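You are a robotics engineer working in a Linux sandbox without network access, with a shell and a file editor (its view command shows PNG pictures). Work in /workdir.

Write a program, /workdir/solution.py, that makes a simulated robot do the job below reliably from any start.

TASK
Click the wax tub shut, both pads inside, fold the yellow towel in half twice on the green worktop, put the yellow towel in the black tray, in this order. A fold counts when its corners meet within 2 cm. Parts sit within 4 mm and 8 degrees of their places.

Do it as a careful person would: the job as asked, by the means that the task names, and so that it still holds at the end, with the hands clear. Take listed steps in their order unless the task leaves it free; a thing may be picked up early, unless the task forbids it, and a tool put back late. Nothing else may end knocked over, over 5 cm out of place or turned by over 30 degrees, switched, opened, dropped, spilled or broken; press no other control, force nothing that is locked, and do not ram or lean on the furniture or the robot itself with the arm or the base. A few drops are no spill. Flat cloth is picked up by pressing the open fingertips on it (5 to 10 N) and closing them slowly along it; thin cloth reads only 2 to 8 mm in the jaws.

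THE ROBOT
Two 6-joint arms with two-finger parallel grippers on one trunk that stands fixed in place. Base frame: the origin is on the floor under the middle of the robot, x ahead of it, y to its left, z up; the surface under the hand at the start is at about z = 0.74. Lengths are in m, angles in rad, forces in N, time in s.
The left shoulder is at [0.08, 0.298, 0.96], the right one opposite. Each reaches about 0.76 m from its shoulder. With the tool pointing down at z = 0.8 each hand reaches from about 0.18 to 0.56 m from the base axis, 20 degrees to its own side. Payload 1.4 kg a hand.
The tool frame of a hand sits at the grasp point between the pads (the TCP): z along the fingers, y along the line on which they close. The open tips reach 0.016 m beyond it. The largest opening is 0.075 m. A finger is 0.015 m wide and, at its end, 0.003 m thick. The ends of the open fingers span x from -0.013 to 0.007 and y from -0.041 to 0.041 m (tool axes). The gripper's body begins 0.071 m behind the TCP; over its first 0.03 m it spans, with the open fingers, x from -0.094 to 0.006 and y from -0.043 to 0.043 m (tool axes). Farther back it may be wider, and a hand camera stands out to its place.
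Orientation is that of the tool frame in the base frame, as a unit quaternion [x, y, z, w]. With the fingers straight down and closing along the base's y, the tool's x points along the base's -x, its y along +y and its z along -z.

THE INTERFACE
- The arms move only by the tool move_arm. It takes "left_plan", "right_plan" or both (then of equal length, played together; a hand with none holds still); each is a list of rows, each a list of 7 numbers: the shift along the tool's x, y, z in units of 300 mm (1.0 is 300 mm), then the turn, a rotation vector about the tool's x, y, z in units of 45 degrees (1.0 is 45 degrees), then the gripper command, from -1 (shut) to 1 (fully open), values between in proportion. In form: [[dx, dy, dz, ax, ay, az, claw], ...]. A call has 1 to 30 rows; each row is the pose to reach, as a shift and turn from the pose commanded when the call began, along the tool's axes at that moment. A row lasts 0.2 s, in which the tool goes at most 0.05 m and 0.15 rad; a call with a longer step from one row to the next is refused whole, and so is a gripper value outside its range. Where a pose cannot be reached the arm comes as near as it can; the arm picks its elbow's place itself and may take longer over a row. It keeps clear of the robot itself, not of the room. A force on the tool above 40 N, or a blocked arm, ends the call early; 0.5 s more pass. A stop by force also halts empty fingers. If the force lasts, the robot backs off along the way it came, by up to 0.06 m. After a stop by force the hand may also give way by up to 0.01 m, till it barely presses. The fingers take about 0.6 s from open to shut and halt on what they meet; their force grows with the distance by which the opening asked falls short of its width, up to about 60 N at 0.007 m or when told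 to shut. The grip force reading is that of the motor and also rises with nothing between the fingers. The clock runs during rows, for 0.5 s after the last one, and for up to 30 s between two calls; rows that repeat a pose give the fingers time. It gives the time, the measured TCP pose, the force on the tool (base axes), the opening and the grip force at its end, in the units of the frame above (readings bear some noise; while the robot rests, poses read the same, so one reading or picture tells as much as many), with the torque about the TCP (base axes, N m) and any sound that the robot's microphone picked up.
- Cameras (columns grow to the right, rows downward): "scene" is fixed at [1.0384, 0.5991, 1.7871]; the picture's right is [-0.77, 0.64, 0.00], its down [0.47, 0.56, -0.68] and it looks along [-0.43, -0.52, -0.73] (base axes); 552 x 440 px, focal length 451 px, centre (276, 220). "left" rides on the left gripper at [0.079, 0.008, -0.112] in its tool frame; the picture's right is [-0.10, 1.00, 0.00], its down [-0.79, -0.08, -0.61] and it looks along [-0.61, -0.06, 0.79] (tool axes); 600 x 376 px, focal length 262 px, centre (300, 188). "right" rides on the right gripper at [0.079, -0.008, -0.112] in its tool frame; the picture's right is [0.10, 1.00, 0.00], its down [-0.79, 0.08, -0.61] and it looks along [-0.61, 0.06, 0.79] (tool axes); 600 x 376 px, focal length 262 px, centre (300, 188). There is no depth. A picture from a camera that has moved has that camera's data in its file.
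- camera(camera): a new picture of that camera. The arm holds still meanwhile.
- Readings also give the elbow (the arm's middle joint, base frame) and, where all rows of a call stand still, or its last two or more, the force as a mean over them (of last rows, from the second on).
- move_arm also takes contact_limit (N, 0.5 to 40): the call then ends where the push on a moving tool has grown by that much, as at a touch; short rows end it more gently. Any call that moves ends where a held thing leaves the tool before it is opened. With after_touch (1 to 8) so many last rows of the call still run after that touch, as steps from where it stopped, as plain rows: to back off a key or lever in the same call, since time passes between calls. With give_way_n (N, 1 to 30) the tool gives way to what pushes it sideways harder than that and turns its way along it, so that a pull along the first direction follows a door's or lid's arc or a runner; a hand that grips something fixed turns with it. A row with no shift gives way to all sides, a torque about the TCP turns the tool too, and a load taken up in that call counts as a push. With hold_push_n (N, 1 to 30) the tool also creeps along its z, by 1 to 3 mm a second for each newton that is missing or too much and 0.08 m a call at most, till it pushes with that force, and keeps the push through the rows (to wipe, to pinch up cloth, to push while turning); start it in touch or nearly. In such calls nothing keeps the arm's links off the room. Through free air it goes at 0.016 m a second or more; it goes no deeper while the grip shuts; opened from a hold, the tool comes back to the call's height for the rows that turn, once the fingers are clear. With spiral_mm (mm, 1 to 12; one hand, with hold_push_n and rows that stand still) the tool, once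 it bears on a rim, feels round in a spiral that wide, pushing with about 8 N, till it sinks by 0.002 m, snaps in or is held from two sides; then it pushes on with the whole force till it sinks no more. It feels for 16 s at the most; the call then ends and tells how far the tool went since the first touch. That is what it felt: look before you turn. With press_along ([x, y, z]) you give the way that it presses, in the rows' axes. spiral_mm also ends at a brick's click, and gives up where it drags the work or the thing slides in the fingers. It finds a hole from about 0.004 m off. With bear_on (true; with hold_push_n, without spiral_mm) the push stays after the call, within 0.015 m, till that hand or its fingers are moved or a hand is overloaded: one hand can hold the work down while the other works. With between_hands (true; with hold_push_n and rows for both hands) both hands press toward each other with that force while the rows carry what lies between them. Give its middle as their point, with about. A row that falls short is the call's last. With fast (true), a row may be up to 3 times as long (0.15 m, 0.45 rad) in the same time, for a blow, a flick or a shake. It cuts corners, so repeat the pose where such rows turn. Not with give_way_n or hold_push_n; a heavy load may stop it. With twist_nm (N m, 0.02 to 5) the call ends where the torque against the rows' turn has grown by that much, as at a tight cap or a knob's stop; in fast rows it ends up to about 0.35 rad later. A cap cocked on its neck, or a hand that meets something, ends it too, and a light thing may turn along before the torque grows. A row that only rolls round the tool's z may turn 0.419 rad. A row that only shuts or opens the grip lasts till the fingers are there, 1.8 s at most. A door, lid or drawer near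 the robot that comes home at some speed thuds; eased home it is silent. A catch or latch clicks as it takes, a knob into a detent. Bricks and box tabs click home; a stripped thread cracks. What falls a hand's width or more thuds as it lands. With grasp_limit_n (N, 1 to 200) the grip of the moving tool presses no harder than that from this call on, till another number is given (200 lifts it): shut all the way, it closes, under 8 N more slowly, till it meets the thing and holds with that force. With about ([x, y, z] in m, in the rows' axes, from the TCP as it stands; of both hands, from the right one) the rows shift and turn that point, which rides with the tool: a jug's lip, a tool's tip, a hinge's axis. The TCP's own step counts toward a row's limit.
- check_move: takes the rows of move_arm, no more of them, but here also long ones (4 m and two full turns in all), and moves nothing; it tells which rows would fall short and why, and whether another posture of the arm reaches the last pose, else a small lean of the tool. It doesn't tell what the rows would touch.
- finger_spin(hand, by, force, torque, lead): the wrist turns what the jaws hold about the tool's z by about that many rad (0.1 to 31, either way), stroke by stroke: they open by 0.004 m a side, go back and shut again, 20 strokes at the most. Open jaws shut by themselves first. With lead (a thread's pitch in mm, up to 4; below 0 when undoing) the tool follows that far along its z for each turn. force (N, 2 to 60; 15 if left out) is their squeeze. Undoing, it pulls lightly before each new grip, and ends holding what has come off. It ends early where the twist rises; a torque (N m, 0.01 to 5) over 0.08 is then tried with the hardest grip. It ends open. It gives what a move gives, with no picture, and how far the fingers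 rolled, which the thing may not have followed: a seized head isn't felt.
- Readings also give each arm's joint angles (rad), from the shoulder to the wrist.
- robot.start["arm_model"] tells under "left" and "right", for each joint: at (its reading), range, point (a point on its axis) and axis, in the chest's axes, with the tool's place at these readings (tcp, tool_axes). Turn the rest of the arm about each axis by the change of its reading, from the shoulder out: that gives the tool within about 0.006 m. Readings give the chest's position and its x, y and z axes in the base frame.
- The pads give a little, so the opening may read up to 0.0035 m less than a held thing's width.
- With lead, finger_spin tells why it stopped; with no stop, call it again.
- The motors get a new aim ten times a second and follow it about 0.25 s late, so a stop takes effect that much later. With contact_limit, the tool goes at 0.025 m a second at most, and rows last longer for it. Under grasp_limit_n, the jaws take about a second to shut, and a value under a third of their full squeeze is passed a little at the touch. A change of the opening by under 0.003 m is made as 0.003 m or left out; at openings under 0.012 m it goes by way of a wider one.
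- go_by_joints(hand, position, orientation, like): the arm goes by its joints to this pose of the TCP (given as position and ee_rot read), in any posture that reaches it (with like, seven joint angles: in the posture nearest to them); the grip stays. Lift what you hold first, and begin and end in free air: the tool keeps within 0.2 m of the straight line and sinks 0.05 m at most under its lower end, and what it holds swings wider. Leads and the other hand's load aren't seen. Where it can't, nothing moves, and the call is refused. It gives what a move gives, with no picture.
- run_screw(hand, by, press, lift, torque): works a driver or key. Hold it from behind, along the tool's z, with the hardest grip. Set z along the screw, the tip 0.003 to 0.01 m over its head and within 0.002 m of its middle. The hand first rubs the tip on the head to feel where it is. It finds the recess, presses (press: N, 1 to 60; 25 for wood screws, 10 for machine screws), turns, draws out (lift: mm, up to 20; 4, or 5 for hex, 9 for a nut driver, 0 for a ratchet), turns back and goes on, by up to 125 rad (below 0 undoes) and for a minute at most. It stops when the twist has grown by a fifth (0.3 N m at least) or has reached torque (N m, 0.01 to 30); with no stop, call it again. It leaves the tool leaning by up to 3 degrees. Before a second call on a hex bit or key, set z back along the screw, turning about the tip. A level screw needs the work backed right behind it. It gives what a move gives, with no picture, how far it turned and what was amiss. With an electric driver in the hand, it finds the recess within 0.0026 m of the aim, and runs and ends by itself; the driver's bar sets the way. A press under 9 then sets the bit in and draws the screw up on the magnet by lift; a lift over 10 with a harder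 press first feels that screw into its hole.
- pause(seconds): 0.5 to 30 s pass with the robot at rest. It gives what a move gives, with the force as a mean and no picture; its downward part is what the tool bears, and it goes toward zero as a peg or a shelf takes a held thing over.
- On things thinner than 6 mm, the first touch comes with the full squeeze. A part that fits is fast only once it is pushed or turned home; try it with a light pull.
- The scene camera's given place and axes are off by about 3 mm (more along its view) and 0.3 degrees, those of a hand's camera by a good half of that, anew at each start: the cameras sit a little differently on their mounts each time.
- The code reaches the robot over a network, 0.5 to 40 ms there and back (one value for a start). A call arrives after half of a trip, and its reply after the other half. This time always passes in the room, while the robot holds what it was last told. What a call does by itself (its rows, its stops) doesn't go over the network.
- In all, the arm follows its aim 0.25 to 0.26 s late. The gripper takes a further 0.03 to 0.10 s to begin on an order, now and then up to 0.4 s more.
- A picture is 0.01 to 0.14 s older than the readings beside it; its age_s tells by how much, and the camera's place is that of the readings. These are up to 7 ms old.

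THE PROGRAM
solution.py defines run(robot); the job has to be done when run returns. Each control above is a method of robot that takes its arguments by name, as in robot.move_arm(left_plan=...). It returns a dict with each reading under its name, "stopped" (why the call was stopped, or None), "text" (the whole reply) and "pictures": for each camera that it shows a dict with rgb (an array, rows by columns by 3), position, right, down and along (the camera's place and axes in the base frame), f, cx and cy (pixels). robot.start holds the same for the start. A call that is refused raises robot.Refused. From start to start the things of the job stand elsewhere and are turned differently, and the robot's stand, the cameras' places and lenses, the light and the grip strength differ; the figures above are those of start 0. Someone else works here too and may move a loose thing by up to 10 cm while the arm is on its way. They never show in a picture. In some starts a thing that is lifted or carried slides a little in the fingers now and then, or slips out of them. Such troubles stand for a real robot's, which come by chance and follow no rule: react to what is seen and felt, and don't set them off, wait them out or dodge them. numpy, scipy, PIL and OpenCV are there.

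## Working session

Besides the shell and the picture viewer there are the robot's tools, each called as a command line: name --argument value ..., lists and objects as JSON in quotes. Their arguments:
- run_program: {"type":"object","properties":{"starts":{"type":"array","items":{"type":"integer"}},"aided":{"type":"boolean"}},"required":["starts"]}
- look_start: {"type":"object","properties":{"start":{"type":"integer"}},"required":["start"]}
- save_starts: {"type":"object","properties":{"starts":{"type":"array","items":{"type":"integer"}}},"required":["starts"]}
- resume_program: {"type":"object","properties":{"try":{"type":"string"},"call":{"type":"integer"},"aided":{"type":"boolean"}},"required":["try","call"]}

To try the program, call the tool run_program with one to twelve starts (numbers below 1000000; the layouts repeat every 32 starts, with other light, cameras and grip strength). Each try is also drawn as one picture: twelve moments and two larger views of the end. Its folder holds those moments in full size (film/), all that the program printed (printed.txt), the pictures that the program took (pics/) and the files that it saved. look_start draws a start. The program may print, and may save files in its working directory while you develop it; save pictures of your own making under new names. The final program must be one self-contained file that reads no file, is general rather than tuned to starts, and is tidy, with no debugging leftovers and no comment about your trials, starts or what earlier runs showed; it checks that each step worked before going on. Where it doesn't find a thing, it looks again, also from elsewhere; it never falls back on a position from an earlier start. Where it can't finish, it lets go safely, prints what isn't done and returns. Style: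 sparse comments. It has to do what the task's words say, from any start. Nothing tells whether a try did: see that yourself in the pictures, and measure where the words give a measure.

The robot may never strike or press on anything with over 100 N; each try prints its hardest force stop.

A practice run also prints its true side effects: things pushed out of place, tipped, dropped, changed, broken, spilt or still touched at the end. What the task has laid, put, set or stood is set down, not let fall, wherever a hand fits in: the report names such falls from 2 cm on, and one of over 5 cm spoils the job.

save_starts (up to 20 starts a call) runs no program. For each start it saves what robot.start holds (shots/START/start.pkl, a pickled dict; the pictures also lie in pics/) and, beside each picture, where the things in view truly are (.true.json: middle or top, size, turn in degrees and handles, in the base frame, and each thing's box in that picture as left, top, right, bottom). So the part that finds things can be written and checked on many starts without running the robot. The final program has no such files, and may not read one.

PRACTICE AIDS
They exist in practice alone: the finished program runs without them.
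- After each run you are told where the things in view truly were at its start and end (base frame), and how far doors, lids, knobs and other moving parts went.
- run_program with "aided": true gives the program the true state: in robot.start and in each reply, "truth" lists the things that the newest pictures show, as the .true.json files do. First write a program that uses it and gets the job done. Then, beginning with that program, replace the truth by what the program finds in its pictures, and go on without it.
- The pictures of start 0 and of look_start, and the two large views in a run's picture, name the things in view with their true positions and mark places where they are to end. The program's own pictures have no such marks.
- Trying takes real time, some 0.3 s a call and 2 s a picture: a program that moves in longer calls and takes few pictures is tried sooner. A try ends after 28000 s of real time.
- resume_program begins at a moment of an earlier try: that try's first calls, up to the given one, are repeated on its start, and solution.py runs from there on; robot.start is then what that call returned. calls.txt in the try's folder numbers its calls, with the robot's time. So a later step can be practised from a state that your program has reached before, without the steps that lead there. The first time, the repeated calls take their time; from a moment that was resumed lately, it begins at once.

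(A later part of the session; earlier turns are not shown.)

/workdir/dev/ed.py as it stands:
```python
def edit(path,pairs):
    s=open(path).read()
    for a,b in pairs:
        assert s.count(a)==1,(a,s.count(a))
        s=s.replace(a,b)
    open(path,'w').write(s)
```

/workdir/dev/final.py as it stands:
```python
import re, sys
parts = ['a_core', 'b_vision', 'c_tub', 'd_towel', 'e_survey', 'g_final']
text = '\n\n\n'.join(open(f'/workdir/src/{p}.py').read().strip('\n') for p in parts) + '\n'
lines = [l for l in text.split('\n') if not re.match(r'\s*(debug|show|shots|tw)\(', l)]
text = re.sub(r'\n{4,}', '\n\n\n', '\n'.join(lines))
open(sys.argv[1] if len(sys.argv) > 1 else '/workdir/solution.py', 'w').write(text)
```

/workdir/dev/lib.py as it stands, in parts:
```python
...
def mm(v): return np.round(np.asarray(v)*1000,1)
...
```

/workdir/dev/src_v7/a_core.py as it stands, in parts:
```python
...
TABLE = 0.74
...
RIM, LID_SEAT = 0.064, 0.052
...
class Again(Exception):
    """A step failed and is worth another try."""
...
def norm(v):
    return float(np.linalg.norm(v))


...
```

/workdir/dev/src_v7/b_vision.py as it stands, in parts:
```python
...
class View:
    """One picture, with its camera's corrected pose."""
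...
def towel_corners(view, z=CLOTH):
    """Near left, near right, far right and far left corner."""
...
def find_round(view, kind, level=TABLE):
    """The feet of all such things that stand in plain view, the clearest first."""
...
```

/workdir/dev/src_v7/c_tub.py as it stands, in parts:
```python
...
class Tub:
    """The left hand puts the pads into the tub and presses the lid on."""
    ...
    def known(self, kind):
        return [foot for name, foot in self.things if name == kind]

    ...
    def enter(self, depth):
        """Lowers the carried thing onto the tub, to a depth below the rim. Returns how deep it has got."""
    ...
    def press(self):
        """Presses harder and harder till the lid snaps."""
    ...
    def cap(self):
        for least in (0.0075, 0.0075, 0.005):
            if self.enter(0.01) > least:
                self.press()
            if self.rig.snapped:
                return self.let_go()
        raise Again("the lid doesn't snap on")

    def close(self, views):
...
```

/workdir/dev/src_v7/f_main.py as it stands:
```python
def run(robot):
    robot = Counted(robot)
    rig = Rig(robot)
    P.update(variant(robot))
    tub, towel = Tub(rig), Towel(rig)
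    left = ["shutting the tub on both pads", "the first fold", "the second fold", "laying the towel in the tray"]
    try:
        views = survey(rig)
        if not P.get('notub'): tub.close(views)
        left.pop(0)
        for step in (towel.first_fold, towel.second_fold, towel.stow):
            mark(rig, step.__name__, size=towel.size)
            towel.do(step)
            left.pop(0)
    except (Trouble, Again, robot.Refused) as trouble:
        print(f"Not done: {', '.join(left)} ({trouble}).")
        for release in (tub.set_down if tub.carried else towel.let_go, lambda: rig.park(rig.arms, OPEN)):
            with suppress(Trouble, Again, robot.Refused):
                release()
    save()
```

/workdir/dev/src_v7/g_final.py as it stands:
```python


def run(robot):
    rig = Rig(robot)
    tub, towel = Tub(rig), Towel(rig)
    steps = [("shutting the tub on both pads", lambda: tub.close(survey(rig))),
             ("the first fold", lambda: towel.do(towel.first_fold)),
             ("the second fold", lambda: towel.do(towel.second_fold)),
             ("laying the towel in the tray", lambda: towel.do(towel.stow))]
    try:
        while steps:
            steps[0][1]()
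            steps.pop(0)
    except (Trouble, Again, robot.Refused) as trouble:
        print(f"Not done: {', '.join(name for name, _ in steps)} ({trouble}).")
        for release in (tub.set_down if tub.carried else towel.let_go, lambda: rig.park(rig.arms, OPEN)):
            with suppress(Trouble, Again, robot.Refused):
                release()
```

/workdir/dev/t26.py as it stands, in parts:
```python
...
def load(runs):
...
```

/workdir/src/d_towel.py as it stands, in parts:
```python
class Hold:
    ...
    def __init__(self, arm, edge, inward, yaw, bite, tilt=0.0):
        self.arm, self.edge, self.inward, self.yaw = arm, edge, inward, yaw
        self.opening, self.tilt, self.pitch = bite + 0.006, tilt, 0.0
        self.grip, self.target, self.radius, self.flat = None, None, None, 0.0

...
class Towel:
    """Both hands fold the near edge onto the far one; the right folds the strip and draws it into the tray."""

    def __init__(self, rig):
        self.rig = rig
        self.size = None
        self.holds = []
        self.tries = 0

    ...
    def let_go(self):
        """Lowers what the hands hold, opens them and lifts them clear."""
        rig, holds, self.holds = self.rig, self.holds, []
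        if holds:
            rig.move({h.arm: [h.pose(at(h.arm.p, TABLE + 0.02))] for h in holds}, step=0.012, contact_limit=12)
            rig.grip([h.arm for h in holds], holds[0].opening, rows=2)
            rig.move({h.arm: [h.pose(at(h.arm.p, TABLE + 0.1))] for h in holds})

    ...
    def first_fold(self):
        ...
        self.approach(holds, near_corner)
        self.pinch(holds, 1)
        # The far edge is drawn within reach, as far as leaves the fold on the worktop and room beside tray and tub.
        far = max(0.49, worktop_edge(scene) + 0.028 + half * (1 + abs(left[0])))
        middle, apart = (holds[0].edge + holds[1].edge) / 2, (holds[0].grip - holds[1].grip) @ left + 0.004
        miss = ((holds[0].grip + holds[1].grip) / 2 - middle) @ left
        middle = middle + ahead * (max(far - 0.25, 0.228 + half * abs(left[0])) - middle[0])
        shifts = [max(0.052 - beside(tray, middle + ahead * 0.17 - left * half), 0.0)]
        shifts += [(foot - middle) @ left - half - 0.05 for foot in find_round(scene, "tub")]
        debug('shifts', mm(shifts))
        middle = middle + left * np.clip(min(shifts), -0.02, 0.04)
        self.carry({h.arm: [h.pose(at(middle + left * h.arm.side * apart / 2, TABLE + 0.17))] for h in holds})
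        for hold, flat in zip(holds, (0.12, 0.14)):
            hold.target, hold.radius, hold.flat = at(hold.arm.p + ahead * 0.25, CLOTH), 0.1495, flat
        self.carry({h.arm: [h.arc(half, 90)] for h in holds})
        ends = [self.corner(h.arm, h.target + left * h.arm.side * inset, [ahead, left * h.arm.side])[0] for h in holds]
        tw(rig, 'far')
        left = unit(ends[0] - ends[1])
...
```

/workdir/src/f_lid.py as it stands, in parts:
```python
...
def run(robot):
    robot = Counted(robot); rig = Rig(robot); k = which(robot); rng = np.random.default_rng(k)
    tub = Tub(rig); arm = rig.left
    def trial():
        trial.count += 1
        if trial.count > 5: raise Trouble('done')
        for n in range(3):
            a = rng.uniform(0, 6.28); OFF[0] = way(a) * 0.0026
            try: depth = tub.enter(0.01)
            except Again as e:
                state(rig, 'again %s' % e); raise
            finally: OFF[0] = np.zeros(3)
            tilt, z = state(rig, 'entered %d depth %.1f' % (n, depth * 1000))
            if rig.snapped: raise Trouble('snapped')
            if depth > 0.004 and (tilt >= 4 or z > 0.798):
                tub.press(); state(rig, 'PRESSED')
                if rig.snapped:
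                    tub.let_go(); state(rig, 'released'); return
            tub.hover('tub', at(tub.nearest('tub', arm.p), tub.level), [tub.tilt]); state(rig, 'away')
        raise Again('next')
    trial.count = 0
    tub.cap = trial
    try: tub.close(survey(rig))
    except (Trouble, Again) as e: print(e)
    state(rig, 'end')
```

run_program --starts '[535,536,537,538,539,540,541,542,543,544,545,546]' --aided true

```text
start 535: the program ran to its end; ended at 347 s after 446 calls; force stops 0; side effects: none; picture: runs/143_start535/film.png
truly, at the start (base frame, m): wax tub middle [0.305, 0.269, 0.772], turned 70.0 degrees; wax pad middle [0.513, 0.287, 0.748], turned 16.0 degrees; wax pad middle [0.473, 0.436, 0.748], turned 115.0 degrees; tub lid middle [0.309, 0.426, 0.747], turned -157.0 degrees; yellow towel middle [0.521, 0.004, 0.744], its own corners [[0.313, 0.134, 0.744], [0.381, -0.202, 0.743], [0.731, -0.135, 0.745], [0.659, 0.213, 0.744]], 98% lying open; green worktop top [0.552, 0.0, 0.74], turned -90.0 degrees; black tray top [0.41, -0.35, 0.744], turned -90.0 degrees; black tray middle [0.41, -0.35, 0.76], turned -90.0 degrees
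truly, at the end (base frame, m): wax tub middle [0.301, 0.269, 0.772], turned 65.0 degrees; tub lid middle [0.301, 0.269, 0.799], turned 168.0 degrees; yellow towel middle [0.521, 0.004, 0.744], its own corners [[0.313, 0.134, 0.744], [0.381, -0.202, 0.743], [0.731, -0.135, 0.745], [0.659, 0.213, 0.744]], 98% lying open; green worktop top [0.552, 0.0, 0.74], turned -90.0 degrees; black tray top [0.41, -0.35, 0.744], turned -90.0 degrees; black tray middle [0.41, -0.35, 0.76], turned -90.0 degrees

start 536: the program ran to its end; ended at 149 s after 174 calls; force stops 0; side effects: wax lid is still touched; picture: runs/143_start536/film.png
truly, at the start (base frame, m): wax tub middle [0.499, 0.211, 0.772], turned -107.0 degrees; wax pad middle [0.4, 0.306, 0.748], turned -57.0 degrees; wax pad middle [0.279, 0.285, 0.748], turned 52.0 degrees; tub lid middle [0.35, 0.464, 0.747], turned 10.0 degrees; yellow towel middle [0.448, -0.032, 0.744], its own corners [[0.25, 0.113, 0.744], [0.293, -0.227, 0.743], [0.647, -0.186, 0.745], [0.601, 0.167, 0.744]], 98% lying open; green worktop top [0.552, -0.05, 0.74], turned -90.0 degrees; black tray top [0.41, -0.4, 0.744], turned -90.0 degrees; black tray middle [0.41, -0.4, 0.76], turned -90.0 degrees
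truly, at the end (base frame, m): wax tub middle [0.505, 0.21, 0.772], turned -103.0 degrees; tub lid middle [0.505, 0.21, 0.8], turned 28.0 degrees; yellow towel middle [0.448, -0.032, 0.744], its own corners [[0.25, 0.113, 0.744], [0.293, -0.227, 0.743], [0.647, -0.186, 0.745], [0.601, 0.167, 0.744]], 98% lying open; green worktop top [0.552, -0.05, 0.74], turned -90.0 degrees; black tray top [0.41, -0.4, 0.744], turned -90.0 degrees; black tray middle [0.41, -0.4, 0.76], turned -90.0 degrees
snapped

start 537: the program ran to its end; ended at 238 s after 295 calls; force stops 0; side effects: none; picture: runs/143_start537/film.png
truly, at the start (base frame, m): wax tub middle [0.28, 0.436, 0.772], turned 178.0 degrees; wax pad middle [0.26, 0.353, 0.748], turned -156.0 degrees; wax pad middle [0.464, 0.279, 0.748], turned 74.0 degrees; tub lid middle [0.328, 0.258, 0.747], turned -83.0 degrees; yellow towel middle [0.516, -0.026, 0.744], its own corners [[0.319, 0.12, 0.744], [0.36, -0.22, 0.743], [0.715, -0.181, 0.745], [0.67, 0.172, 0.744]], 97% lying open; green worktop top [0.552, -0.05, 0.74], turned -90.0 degrees; black tray top [0.41, -0.4, 0.744], turned -90.0 degrees
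truly, at the end (base frame, m): wax tub middle [0.277, 0.435, 0.772], turned -180.0 degrees; tub lid middle [0.277, 0.435, 0.799], turned -43.0 degrees; yellow towel middle [0.516, -0.026, 0.744], its own corners [[0.319, 0.12, 0.744], [0.36, -0.22, 0.743], [0.715, -0.181, 0.745], [0.67, 0.172, 0.744]], 97% lying open; green worktop top [0.552, -0.05, 0.74], turned -90.0 degrees; black tray top [0.41, -0.4, 0.744], turned -90.0 degrees; black tray middle [0.41, -0.4, 0.76], turned -90.0 degrees; red tray middle [0.31, 0.86, 0.753], turned -90.0 degrees

start 538: the program ran to its end; ended at 146 s after 137 calls; force stops 0; side effects: wax lid is still touched; picture: runs/143_start538/film.png
truly, at the start (base frame, m): wax tub middle [0.566, 0.531, 0.772], turned 18.0 degrees; wax pad middle [0.428, 0.481, 0.748], turned -167.0 degrees; wax pad middle [0.462, 0.326, 0.748], turned 41.0 degrees; tub lid middle [0.33, 0.576, 0.747], turned -132.0 degrees; yellow towel middle [0.452, 0.058, 0.744], its own corners [[0.254, 0.202, 0.744], [0.298, -0.138, 0.743], [0.652, -0.095, 0.745], [0.604, 0.258, 0.744]], 98% lying open; green worktop top [0.552, 0.05, 0.74], turned -90.0 degrees; black tray top [0.41, -0.3, 0.744], turned -90.0 degrees; black tray middle [0.41, -0.3, 0.76], turned -90.0 degrees
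truly, at the end (base frame, m): wax tub middle [0.565, 0.53, 0.772], turned 20.0 degrees; tub lid middle [0.565, 0.53, 0.8], turned -154.0 degrees; yellow towel middle [0.452, 0.058, 0.744], its own corners [[0.254, 0.202, 0.744], [0.298, -0.138, 0.743], [0.652, -0.095, 0.745], [0.604, 0.258, 0.744]], 98% lying open; green worktop top [0.552, 0.05, 0.74], turned -90.0 degrees; black tray top [0.41, -0.3, 0.744], turned -90.0 degrees; black tray middle [0.41, -0.3, 0.76], turned -90.0 degrees
snapped

start 539: the program ran to its end; ended at 593 s after 625 calls; force stops 0; side effects: wax lid is still touched; picture: runs/143_start539/film.png
truly, at the start (base frame, m): wax tub middle [0.435, 0.223, 0.772], turned -26.0 degrees; wax pad middle [0.321, 0.062, 0.748], turned -19.0 degrees; wax pad middle [0.578, 0.117, 0.748], turned -74.0 degrees; tub lid middle [0.398, 0.321, 0.747], turned 70.0 degrees; yellow towel middle [0.509, -0.138, 0.744], its own corners [[0.297, -0.015, 0.744], [0.376, -0.349, 0.743], [0.724, -0.269, 0.745], [0.639, 0.076, 0.744]], 98% lying open; green worktop top [0.552, -0.15, 0.74], turned -90.0 degrees; black tray top [0.41, -0.5, 0.744], turned -90.0 degrees; red tray middle [0.31, 0.76, 0.753], turned -90.0 degrees; black tray middle [0.41, -0.5, 0.76], turned -90.0 degrees
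truly, at the end (base frame, m): wax tub middle [0.434, 0.221, 0.772], turned -24.0 degrees; wax pad middle [0.434, 0.222, 0.793], turned 16.0 degrees; tub lid middle [0.377, 0.326, 0.771], turned 31.0 degrees; yellow towel middle [0.509, -0.138, 0.744], its own corners [[0.297, -0.015, 0.744], [0.376, -0.349, 0.743], [0.724, -0.269, 0.745], [0.639, 0.076, 0.744]], 98% lying open; green worktop top [0.552, -0.15, 0.74], turned -90.0 degrees; black tray top [0.41, -0.5, 0.744], turned -90.0 degrees; black tray middle [0.41, -0.5, 0.76], turned -90.0 degrees
done

start 540: the program ran to its end; ended at 561 s after 615 calls; force stops 0; side effects: wax lid is still touched; picture: runs/143_start540/film.png
truly, at the start (base frame, m): wax tub middle [0.417, 0.42, 0.772], turned 35.0 degrees; wax pad middle [0.484, 0.191, 0.748], turned 110.0 degrees; wax pad middle [0.418, 0.279, 0.748], turned -163.0 degrees; tub lid middle [0.345, 0.186, 0.747], turned -46.0 degrees; yellow towel middle [0.435, -0.071, 0.744], its own corners [[0.223, 0.053, 0.744], [0.301, -0.281, 0.743], [0.649, -0.204, 0.745], [0.566, 0.142, 0.744]], 98% lying open; green worktop top [0.552, -0.1, 0.74], turned -90.0 degrees; black tray top [0.41, -0.45, 0.744], turned -90.0 degrees; black tray middle [0.41, -0.45, 0.76], turned -90.0 degrees
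truly, at the end (base frame, m): wax tub middle [0.42, 0.418, 0.772], turned 35.0 degrees; wax pad middle [0.42, 0.418, 0.793], turned 87.0 degrees; tub lid middle [0.394, 0.297, 0.771], turned -55.0 degrees; yellow towel middle [0.435, -0.071, 0.744], its own corners [[0.223, 0.053, 0.744], [0.301, -0.281, 0.743], [0.649, -0.204, 0.745], [0.566, 0.142, 0.744]], 98% lying open; green worktop top [0.552, -0.1, 0.74], turned -90.0 degrees; black tray top [0.41, -0.45, 0.744], turned -90.0 degrees; black tray middle [0.41, -0.45, 0.76], turned -90.0 degrees
done

start 541: the program ran to its end; ended at 226 s after 272 calls; force stops 0; side effects: none; picture: runs/143_start541/film.png
truly, at the start (base frame, m): wax tub middle [0.272, 0.275, 0.772], turned 92.0 degrees; wax pad middle [0.361, 0.343, 0.748], turned -69.0 degrees; wax pad middle [0.405, 0.44, 0.748], turned 161.0 degrees; tub lid middle [0.303, 0.457, 0.747], turned -2.0 degrees; yellow towel middle [0.467, 0.083, 0.744], its own corners [[0.27, 0.229, 0.744], [0.311, -0.111, 0.743], [0.666, -0.072, 0.745], [0.621, 0.281, 0.744]], 98% lying open; green worktop top [0.502, 0.05, 0.74], turned -90.0 degrees; black tray top [0.36, -0.3, 0.744], turned -90.0 degrees; black tray middle [0.36, -0.3, 0.76], turned -90.0 degrees
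truly, at the end (base frame, m): wax tub middle [0.27, 0.276, 0.772], turned 91.0 degrees; tub lid middle [0.27, 0.276, 0.799], turned -40.0 degrees; yellow towel middle [0.467, 0.083, 0.744], its own corners [[0.27, 0.229, 0.744], [0.311, -0.111, 0.743], [0.666, -0.072, 0.745], [0.621, 0.281, 0.744]], 98% lying open; green worktop top [0.502, 0.05, 0.74], turned -90.0 degrees; black tray top [0.36, -0.3, 0.744], turned -90.0 degrees; black tray middle [0.36, -0.3, 0.76], turned -90.0 degrees

start 542: the program ran to its end; ended at 568 s after 584 calls; force stops 0; side effects: wax lid is still touched; picture: runs/143_start542/film.png
truly, at the start (base frame, m): wax tub middle [0.39, 0.443, 0.772], turned 144.0 degrees; wax pad middle [0.443, 0.243, 0.748], turned -154.0 degrees; wax pad middle [0.509, 0.465, 0.748], turned -168.0 degrees; tub lid middle [0.354, 0.268, 0.747], turned 89.0 degrees; yellow towel middle [0.463, 0.004, 0.744], its own corners [[0.264, 0.147, 0.744], [0.31, -0.193, 0.743], [0.664, -0.148, 0.745], [0.614, 0.204, 0.744]], 98% lying open; green worktop top [0.552, 0.0, 0.74], turned -90.0 degrees; black tray top [0.41, -0.35, 0.744], turned -90.0 degrees; black tray middle [0.41, -0.35, 0.76], turned -90.0 degrees
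truly, at the end (base frame, m): wax tub middle [0.384, 0.443, 0.772], turned 148.0 degrees; wax pad middle [0.383, 0.443, 0.793], turned -119.0 degrees; tub lid middle [0.366, 0.324, 0.771], turned 40.0 degrees; yellow towel middle [0.463, 0.004, 0.744], its own corners [[0.264, 0.147, 0.744], [0.31, -0.193, 0.743], [0.664, -0.148, 0.745], [0.614, 0.204, 0.744]], 98% lying open; green worktop top [0.552, 0.0, 0.74], turned -90.0 degrees; black tray top [0.41, -0.35, 0.744], turned -90.0 degrees; black tray middle [0.41, -0.35, 0.76], turned -90.0 degrees
done

start 543: the program ran to its end; ended at 320 s after 319 calls; force stops 0; side effects: none; picture: runs/143_start543/film.png
truly, at the start (base frame, m): wax tub middle [0.368, 0.226, 0.772], turned -10.0 degrees; wax pad middle [0.62, 0.329, 0.748], turned -20.0 degrees; wax pad middle [0.516, 0.229, 0.748], turned 91.0 degrees; tub lid middle [0.566, 0.424, 0.747], turned 30.0 degrees; yellow towel middle [0.558, -0.002, 0.744], its own corners [[0.361, 0.144, 0.744], [0.402, -0.197, 0.743], [0.757, -0.156, 0.745], [0.711, 0.196, 0.744]], 98% lying open; green worktop top [0.652, -0.05, 0.74], turned -90.0 degrees; black tray top [0.51, -0.4, 0.744], turned -90.0 degrees
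truly, at the end (base frame, m): wax tub middle [0.367, 0.225, 0.772], turned -12.0 degrees; tub lid middle [0.367, 0.225, 0.799], turned 23.0 degrees; yellow towel middle [0.558, -0.002, 0.744], its own corners [[0.361, 0.144, 0.744], [0.402, -0.197, 0.743], [0.757, -0.156, 0.745], [0.711, 0.196, 0.744]], 98% lying open; green worktop top [0.652, -0.05, 0.74], turned -90.0 degrees; black tray top [0.51, -0.4, 0.744], turned -90.0 degrees; black tray middle [0.51, -0.4, 0.76], turned -90.0 degrees

start 544: the program ran to its end; ended at 355 s after 346 calls; force stops 0; side effects: wax lid is still touched; picture: runs/143_start544/film.png
truly, at the start (base frame, m): wax tub middle [0.521, 0.421, 0.772], turned -122.0 degrees; wax pad middle [0.546, 0.19, 0.748], turned -23.0 degrees; wax pad middle [0.328, 0.357, 0.748], turned 1.0 degrees; tub lid middle [0.442, 0.223, 0.747], turned 128.0 degrees; yellow towel middle [0.498, -0.047, 0.744], its own corners [[0.304, 0.104, 0.744], [0.338, -0.238, 0.743], [0.693, -0.206, 0.745], [0.656, 0.148, 0.744]], 97% lying open; green worktop top [0.602, -0.05, 0.74], turned -90.0 degrees; black tray top [0.46, -0.4, 0.744], turned -90.0 degrees; black tray middle [0.46, -0.4, 0.76], turned -90.0 degrees
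truly, at the end (base frame, m): wax tub middle [0.524, 0.421, 0.772], turned -125.0 degrees; tub lid middle [0.524, 0.421, 0.8], turned 132.0 degrees; yellow towel middle [0.498, -0.047, 0.744], its own corners [[0.304, 0.104, 0.744], [0.338, -0.238, 0.743], [0.693, -0.206, 0.745], [0.656, 0.148, 0.744]], 97% lying open; green worktop top [0.602, -0.05, 0.74], turned -90.0 degrees; black tray top [0.46, -0.4, 0.744], turned -90.0 degrees; black tray middle [0.46, -0.4, 0.76], turned -90.0 degrees
snapped

start 545: the program ran to its end; ended at 248 s after 244 calls; force stops 0; side effects: wax lid is still touched; picture: runs/143_start545/film.png
truly, at the start (base frame, m): wax tub middle [0.474, 0.49, 0.772], turned -164.0 degrees; wax pad middle [0.36, 0.364, 0.748], turned -97.0 degrees; wax pad middle [0.516, 0.244, 0.748], turned 112.0 degrees; tub lid middle [0.497, 0.383, 0.747], turned -170.0 degrees; yellow towel middle [0.548, 0.026, 0.744], its own corners [[0.344, 0.162, 0.744], [0.402, -0.176, 0.743], [0.754, -0.119, 0.745], [0.692, 0.231, 0.744]], 98% lying open; green worktop top [0.652, 0.0, 0.74], turned -90.0 degrees; black tray top [0.51, -0.35, 0.744], turned -90.0 degrees; black tray middle [0.51, -0.35, 0.76], turned -90.0 degrees
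truly, at the end (base frame, m): wax tub middle [0.477, 0.491, 0.772], turned -167.0 degrees; tub lid middle [0.477, 0.491, 0.8], turned 165.0 degrees; yellow towel middle [0.548, 0.026, 0.744], its own corners [[0.344, 0.162, 0.744], [0.402, -0.176, 0.743], [0.754, -0.119, 0.745], [0.692, 0.231, 0.744]], 98% lying open; green worktop top [0.652, 0.0, 0.74], turned -90.0 degrees; black tray top [0.51, -0.35, 0.744], turned -90.0 degrees; black tray middle [0.51, -0.35, 0.76], turned -90.0 degrees
snapped

start 546: the program ran to its end; ended at 369 s after 373 calls; force stops 0; side effects: none; picture: runs/143_start546/film.png
truly, at the start (base frame, m): wax tub middle [0.426, 0.425, 0.772], turned 135.0 degrees; wax pad middle [0.539, 0.415, 0.748], turned 43.0 degrees; wax pad middle [0.638, 0.208, 0.748], turned -52.0 degrees; tub lid middle [0.418, 0.275, 0.747], turned 55.0 degrees; yellow towel middle [0.516, -0.048, 0.744], its own corners [[0.322, 0.102, 0.744], [0.357, -0.24, 0.743], [0.712, -0.206, 0.745], [0.673, 0.147, 0.744]], 98% lying open; green worktop top [0.602, -0.05, 0.74], turned -90.0 degrees; black tray top [0.46, -0.4, 0.744], turned -90.0 degrees; red tray middle [0.36, 0.86, 0.753], turned -90.0 degrees
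truly, at the end (base frame, m): wax tub middle [0.423, 0.423, 0.772], turned 132.0 degrees; tub lid middle [0.423, 0.423, 0.799], turned 77.0 degrees; yellow towel middle [0.516, -0.048, 0.744], its own corners [[0.322, 0.102, 0.744], [0.357, -0.24, 0.743], [0.712, -0.206, 0.745], [0.673, 0.147, 0.744]], 98% lying open; green worktop top [0.602, -0.05, 0.74], turned -90.0 degrees; black tray top [0.46, -0.4, 0.744], turned -90.0 degrees; black tray middle [0.46, -0.4, 0.76], turned -90.0 degrees
```

```bash
cd /workdir && for d in runs/143_*; do echo $d; grep STATE $d/debug.txt | grep -B1 -A2 -E "PRESSED|again" | cut -c1-130; done
```

```text
runs/143_start535
 337.1 STATE entered 2 depth 10.7 tub [302. 269. 740.] t1 lid [303. 268. 791.] t5 tip [303.  267.9 799.9] 
 341.1 STATE PRESSED tub [301. 269. 740.] t0 lid [301. 269. 792.] t0 tip [300.6 269.6 797.9] snap
 344.8 STATE released tub [301. 269. 740.] t0 lid [301. 269. 792.] t0 tip [298.9 269.7 844.8] snap
 347.0 STATE end tub [301. 269. 740.] t0 lid [301. 269. 792.] t0 tip [292.3 272.3 844.7] snap
runs/143_start536
runs/143_start537
 226.8 STATE entered 0 depth 5.2 tub [279. 435. 740.] t0 lid [282. 437. 798.] t5 tip [283.4 441.  804.9] 
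 231.7 STATE PRESSED tub [277. 435. 740.] t0 lid [277. 435. 792.] t0 tip [276.7 437.6 795.5] snap
 235.4 STATE released tub [277. 435. 740.] t0 lid [277. 435. 792.] t0 tip [274.4 436.1 843.8] snap
 237.6 STATE end tub [277. 435. 740.] t0 lid [277. 435. 792.] t0 tip [277.1 438.3 844.2] snap
runs/143_start538
runs/143_start539
runs/143_start540
runs/143_start541
 139.2 STATE again the lid has slipped tub [271. 275. 740.] t0 lid [297. 455. 740.] t0 tip [300.7 384.9 843.2] 
 187.4 STATE entered 0 depth -1.4 tub [271. 275. 740.] t0 lid [266. 275. 799.] t5 tip [266.3 275.9 802.6] 
 190.4 STATE away tub [271. 275. 740.] t0 lid [299. 272. 837.] t9 tip [299.7 272.6 844. ] 
 215.6 STATE entered 1 depth 6.1 tub [273. 275. 740.] t1 lid [271. 275. 790.] t7 tip [271.2 275.1 795.5] 
 219.8 STATE PRESSED tub [269. 275. 739.] t6 lid [266. 275. 790.] t6 tip [265.2 275.8 794.9] snap
 223.6 STATE released tub [270. 276. 740.] t0 lid [270. 276. 792.] t0 tip [264.7 275.9 843.9] snap
 226.1 STATE end tub [270. 276. 740.] t0 lid [270. 276. 792.] t0 tip [267.  275.9 844.4] snap
runs/143_start542
runs/143_start543
 309.4 STATE entered 2 depth 13.1 tub [367. 225. 740.] t0 lid [367. 225. 791.] t5 tip [371.1 226.3 799.2] 
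 313.6 STATE PRESSED tub [367. 225. 740.] t0 lid [367. 225. 792.] t0 tip [370.2 226.5 796.9] snap
 317.3 STATE released tub [367. 225. 740.] t0 lid [367. 225. 792.] t0 tip [370.  226.6 845.7] snap
 319.6 STATE end tub [367. 225. 740.] t0 lid [367. 225. 792.] t0 tip [365.2 227.7 845.6] snap
runs/143_start544
runs/143_start545
runs/143_start546
 356.4 STATE entered 0 depth 4.1 tub [427. 425. 740.] t2 lid [427. 426. 803.] t1 tip [423.5 428.2 805.3] 
 362.6 STATE PRESSED tub [423. 424. 740.] t1 lid [423. 424. 792.] t1 tip [418.4 426.  792.3] snap
 366.4 STATE released tub [423. 423. 740.] t0 lid [423. 423. 792.] t0 tip [417.2 425.6 842.8] snap
 368.8 STATE end tub [423. 423. 740.] t0 lid [423. 423. 792.] t0 tip [419.8 426.6 843.2] snap
```

```bash
cd /workdir && cat dev/lib.py | head -30; cat > dev/t37.py <<'EOF'
exec(open('/workdir/dev/lib.py').read())
from PIL import Image
for d in sorted(sum([glob.glob('/workdir/runs/%s_*'%a) for a in sys.argv[1].split(',')],[])):
    fs=sorted(glob.glob(d+'/pics/*_scene.png'))
    def V(f):
        J=json.load(open(f[:-4]+'.json')); J['rgb']=np.array(Image.open(f).convert('RGB')); return View(J)
    v0=V(fs[0]); t0=find_round(v0,'tub'); out=[]
    # first scene picture taken with both hands parked after the tub step = the last with the towel flat
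    last=None
    for f in fs:
        v=V(f); C=towel_corners(v)
        if C is not None and np.linalg.norm(C-np.roll(C,-1,0),axis=1).min()>0.3 and np.abs(C[0,:2]-towel_corners(v0)[0,:2]).max()<0.11: last=(f,v,C)
    if not last: print(d,'none'); continue
    f,v,C=last
    print(d[-9:],f[-13:],'start',[mm(x[:2]) for x in t0],'tub',[mm(x[:2]) for x in find_round(v,'tub')],'lid',[mm(x[:2]) for x in find_round(v,'lid',TABLE+LID_SEAT)],'A',mm(C[0,:2]))
EOF
python3 dev/t37.py 135,137,140
```

```text
import pickle,sys,json,time,types,glob
exec(open('/workdir/src/a_core.py').read()); exec(open('/workdir/src/b_vision.py').read())
np.set_printoptions(precision=1,suppress=True,linewidth=220)
KN={'wax tub':'tub','wax pad':'pad','tub lid':'lid'}
def mm(v): return np.round(np.asarray(v)*1000,1)
def views(run,name=None):
    run=sorted(glob.glob(f'/workdir/runs/{run}*'))[0]
    L=pickle.load(open(run+'/log.pkl','rb')); V=[]
    for l in L:
        if l[0]=='pic' and name in (None,l[1]):
            v=View(l[2]); v.p,v.R,v.hand,v.truth,v.clock,v.name=l[3]['p'],l[3]['R'],l[3]['hand'],l[4],l[5],l[1]; V.append(v)
    return V
def feet(v,kind): return [np.r_[t['centre'][:2],t['foot_top_z'][0]] for t in v.truth if KN.get(t['name'])==kind]
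def overlay(v,centre,half,scale,sets):
    c=np.array(centre).astype(int); im=cv2.getRectSubPix(v.rgb.astype(np.uint8),(2*half+1,2*half+1),(float(c[0]),float(c[1])))
    im=cv2.resize(im,None,fx=scale,fy=scale,interpolation=cv2.INTER_CUBIC)
    for pts,col in sets:
        for u in pts: cv2.circle(im,tuple((((u-c+half)+.5)*scale-.5).round().astype(int).tolist()),1,col,-1)
    return im
def sheet(ims,cols,name='/workdir/dev/v.png'):
    ims=ims+[ims[0]*0]*(-len(ims)%cols)
    cv2.imwrite(name,np.vstack([np.hstack(ims[i:i+cols]) for i in range(0,len(ims),cols)])[...,::-1])
def rings(v,kind,foot,frame=np.eye(3)):
    ring=np.array([way(a) for a in np.linspace(0,2*np.pi,60)])
    return v.pixel(foot+np.vstack([ring*r+UP*z for r,lo,hi in SHAPES[kind] for z in (lo,hi)])@frame.T)
start1036 255_scene.png start [array([297.7, 429.6])] tub [array([295.3, 428.4])] lid [] A [291.  214.5]
start1037 186_scene.png start [array([320.2, 303.1])] tub [] lid [] A [377.6 252. ]
start1038 180_scene.png start [array([493.3, 209.7])] tub [] lid [array([491.1, 208.9])] A [249.3  61.1]
start1039 198_scene.png start [array([268.7, 189.8])] tub [array([261.7, 185.5])] lid [array([266.4, 187.5])] A [277.4 -12.9]
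start1040 253_scene.png start [array([328.9, 327.3])] tub [] lid [array([324.9, 327.4])] A [264.5 204.7]
start1041 169_scene.png start [array([533.5, 267.9])] tub [] lid [array([535.1, 266.3])] A [350.6 205.3]
start1042 184_scene.png start [array([499.5, 230.5])] tub [] lid [array([536.5, 270.2])] A [275.3  50.5]
start1043 217_scene.png start [array([489.1, 398.7])] tub [] lid [array([485.4, 399.3])] A [389.   50.2]
start1044 195_scene.png start [array([369.1, 285.9])] tub [array([361. , 286.2])] lid [array([367.3, 286.8])] A [192.8 123.6]
start1045 270_scene.png start [array([298.3, 224.2])] tub [array([298.2, 224.2])] lid [] A [165.7  99.8]
start1046 252_scene.png start [array([313.1, 506.1])] tub [array([310.3, 506. ])] lid [array([311.7, 504.9])] A [184.5 228.3]
start1047 001_scene.png start [array([303.7, 268. ])] tub [array([303.8, 267.9])] lid [array([308.6, 443.6])] A [311.4 125.6]
start1048 213_scene.png start [array([491.1, 214.4])] tub [array([482.4, 213.6])] lid [array([489.4, 213.8])] A [173.3 117.9]
start1049 209_scene.png start [array([279.2, 441.2])] tub [] lid [array([276.7, 440.8])] A [316.4 123.5]
start1050 185_scene.png start [array([560.9, 534.7])] tub [] lid [array([559.3, 534.7])] A [159.1 210.7]
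start1051 196_scene.png start [array([439.5, 221.8])] tub [array([432.3, 225. ])] lid [array([440.3, 222.4])] A [301.3 -17.8]
start1052 187_scene.png start [array([430.7, 411.6])] tub [] lid [array([426.2, 413.7])] A [184.6  71. ]
start1053 223_scene.png start [array([289., 273.])] tub [] lid [] A [202.2 268.5]
start1054 184_scene.png start [array([400.7, 440.2])] tub [] lid [array([396.9, 442.2])] A [177.4 154. ]
start1055 224_scene.png start [array([345.6, 232.3])] tub [array([355.6, 229.9])] lid [] A [341.7 148.5]
start1056 182_scene.png start [] tub [] lid [array([515.7, 426. ])] A [298.2 101.6]
start1057 175_scene.png start [array([475.8, 490.8])] tub [array([466.3, 489.9])] lid [array([473.5, 491. ])] A [342.2 160.1]
start1058 205_scene.png start [array([427. , 424.6])] tub [] lid [] A [315.6  98.5]
start1059 197_scene.png start [array([404.7, 162.2])] tub [] lid [array([407.4, 167.5])] A [284.5 -15.1]
start1060 189_scene.png start [array([424. , 172.8])] tub [] lid [array([420.9, 173.3])] A [277.5  11.6]
start1061 223_scene.png start [array([355. , 309.2])] tub [] lid [array([352.4, 306.2])] A [184.2 150.2]
start1062 188_scene.png start [array([398.8, 372.3])] tub [array([397.6, 372.6])] lid [] A [383.  102.6]
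start1063 239_scene.png start [array([346. ,  77.6])] tub [array([339.1,  73. ])] lid [array([343.4,  77.5])] A [262.8  25.8]
start1064 157_scene.png start [array([563.5, 333.5])] tub [] lid [array([563.5, 333.8])] A [323.3  -2.4]
start1065 216_scene.png start [array([341.6, 309.8])] tub [] lid [array([337.6, 310.3])] A [298.8 152.6]
start1066 315_scene.png start [array([263.8, 143.6])] tub [] lid [array([302.8, 118.4])] A [318.4 105.3]
start1067 182_scene.png start [array([306.9, 166.2])] tub [array([301.9, 166.6])] lid [array([305.6, 166.9])] A [295.8 120.7]
start1068 251_scene.png start [array([291.8, 415. ])] tub [array([288.2, 413.3])] lid [] A [286.3 198.5]
start1069 227_scene.png start [array([306.5, 298.6])] tub [] lid [] A [372.8 244. ]
start1070 198_scene.png start [array([498.9, 212.7])] tub [array([490.4, 220.9])] lid [array([494.1, 215.6])] A [214.4 137.4]
start1071 231_scene.png start [array([276.7, 183.4])] tub [array([270.1, 182.2])] lid [array([271.2, 182.8])] A [281.7 -16.2]
```

```bash
cd /workdir && rm -rf dev/src_v8 && cp -r src dev/src_v8 && python3 - <<'EOF'
exec(open('dev/ed.py').read())
edit('src/c_tub.py',[('''        for least in (0.0075, 0.0075, 0.005):
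            if self.enter(0.01) > least:
                self.press()
            if self.rig.snapped:
                return self.let_go()
        raise Again("the lid doesn't snap on")
''','''        """A lid that meets the rim turns askew in the jaws: it is pressed straight if partly in, else gripped anew."""
        if self.enter(0.01) > 0.004:
            self.press()
        if not self.rig.snapped:
            raise Again("the lid doesn't snap on")
        self.let_go()
''')])
edit('src/d_towel.py',[('''    def __init__(self, rig):
        self.rig = rig
        self.size = None''','''    def __init__(self, rig, tub):
        self.rig, self.tub = rig, tub
        self.size = None'''),
('''        shifts += [(foot - middle) @ left - half - 0.05 for foot in find_round(scene, "tub")]
''','''        tubs = find_round(scene, "lid", TABLE + LID_SEAT) or self.tub.known("tub")
        shifts += [(foot - middle) @ left - half - 0.05 for foot in tubs]
''')])
edit('src/g_final.py',[('''    tub, towel = Tub(rig), Towel(rig)
''','''    tub = Tub(rig)
    towel = Towel(rig, tub)
''')])
EOF
cat src/f_main.py; grep -h "shifts" runs/13[0-9]_*/debug.txt | awk '{$1="";print}' | sort | uniq -c | sort -rn | head -30; ls shots | wc -l
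```

```text
def run(robot):
    robot = Counted(robot)
    rig = Rig(robot)
    P.update(variant(robot))
    tub, towel = Tub(rig), Towel(rig)
    left = ["shutting the tub on both pads", "the first fold", "the second fold", "laying the towel in the tray"]
    try:
        views = survey(rig)
        if not P.get('notub'): tub.close(views)
        left.pop(0)
        for step in (towel.first_fold, towel.second_fold, towel.stow):
            mark(rig, step.__name__, size=towel.size)
            towel.do(step)
            left.pop(0)
    except (Trouble, Again, robot.Refused) as trouble:
        print(f"Not done: {', '.join(left)} ({trouble}).")
        for release in (tub.set_down if tub.carried else towel.let_go, lambda: rig.park(rig.arms, OPEN)):
            with suppress(Trouble, Again, robot.Refused):
                release()
    save()
      1  shifts [22.7]
      1  shifts [13.5 98.4]
      1  shifts [13.3 96.5]
      1  shifts [11.]
      1  shifts [ 8.7 297.4]
      1  shifts [ 5.7 214. ]
      1  shifts [ 5.5 236. ]
      1  shifts [ 20.7 237.7]
      1  shifts [ 19.8 207.7]
      1  shifts [ 17.7 244.7]
      1  shifts [ 17.6 140.2]
      1  shifts [ 14.8 141.8]
      1  shifts [ 13.8 272.5]
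      1  shifts [ 1.7 80.2]
      1  shifts [ 0.5 244.4]
      1  shifts [ 0. 52.9]
      1  shifts [ 0. 30.2]
      1  shifts [ 0. 269.3]
      1  shifts [ 0. 26.]
      1  shifts [ 0. 254.1]
      1  shifts [ 0. -9.7]
      1  shifts [ 0. -9.3]
      1  shifts [ 0. -7.6]
      1  shifts [ 0. -6.2]
      1  shifts [ 0. -11.1]
32
```

```bash
cd /workdir && sed -i 's/    tub, towel = Tub(rig), Towel(rig)/    tub = Tub(rig)\n    towel = Towel(rig, tub)/' src/f_main.py && python3 dev/final.py && grep -nE "debug|P\.get|truth|show\(|shots\(|open\(|tw\(" solution.py; python3 -m py_compile solution.py; awk 'length>140' solution.py; wc -l solution.py; diff dev/final_v8.py solution.py; cp solution.py dev/final_v9.py
```

```text
1433 solution.py
1047,1052c1047,1052
<         for least in (0.0075, 0.0075, 0.005):
<             if self.enter(0.01) > least:
<                 self.press()
<             if self.rig.snapped:
<                 return self.let_go()
<         raise Again("the lid doesn't snap on")
---
>         """A lid that meets the rim turns askew in the jaws: it is pressed straight if partly in, else gripped anew."""
>         if self.enter(0.01) > 0.004:
>             self.press()
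>         if not self.rig.snapped:
>             raise Again("the lid doesn't snap on")
>         self.let_go()
1115,1116c1115,1116
<     def __init__(self, rig):
<         self.rig = rig
---
>     def __init__(self, rig, tub):
>         self.rig, self.tub = rig, tub
1276c1276,1277
<         shifts += [(foot - middle) @ left - half - 0.05 for foot in find_round(scene, "tub")]
---
>         tubs = find_round(scene, "lid", TABLE + LID_SEAT) or self.tub.known("tub")
>         shifts += [(foot - middle) @ left - half - 0.05 for foot in tubs]
1418c1419,1420
<     tub, towel = Tub(rig), Towel(rig)
---
>     tub = Tub(rig)
>     towel = Towel(rig, tub)
```

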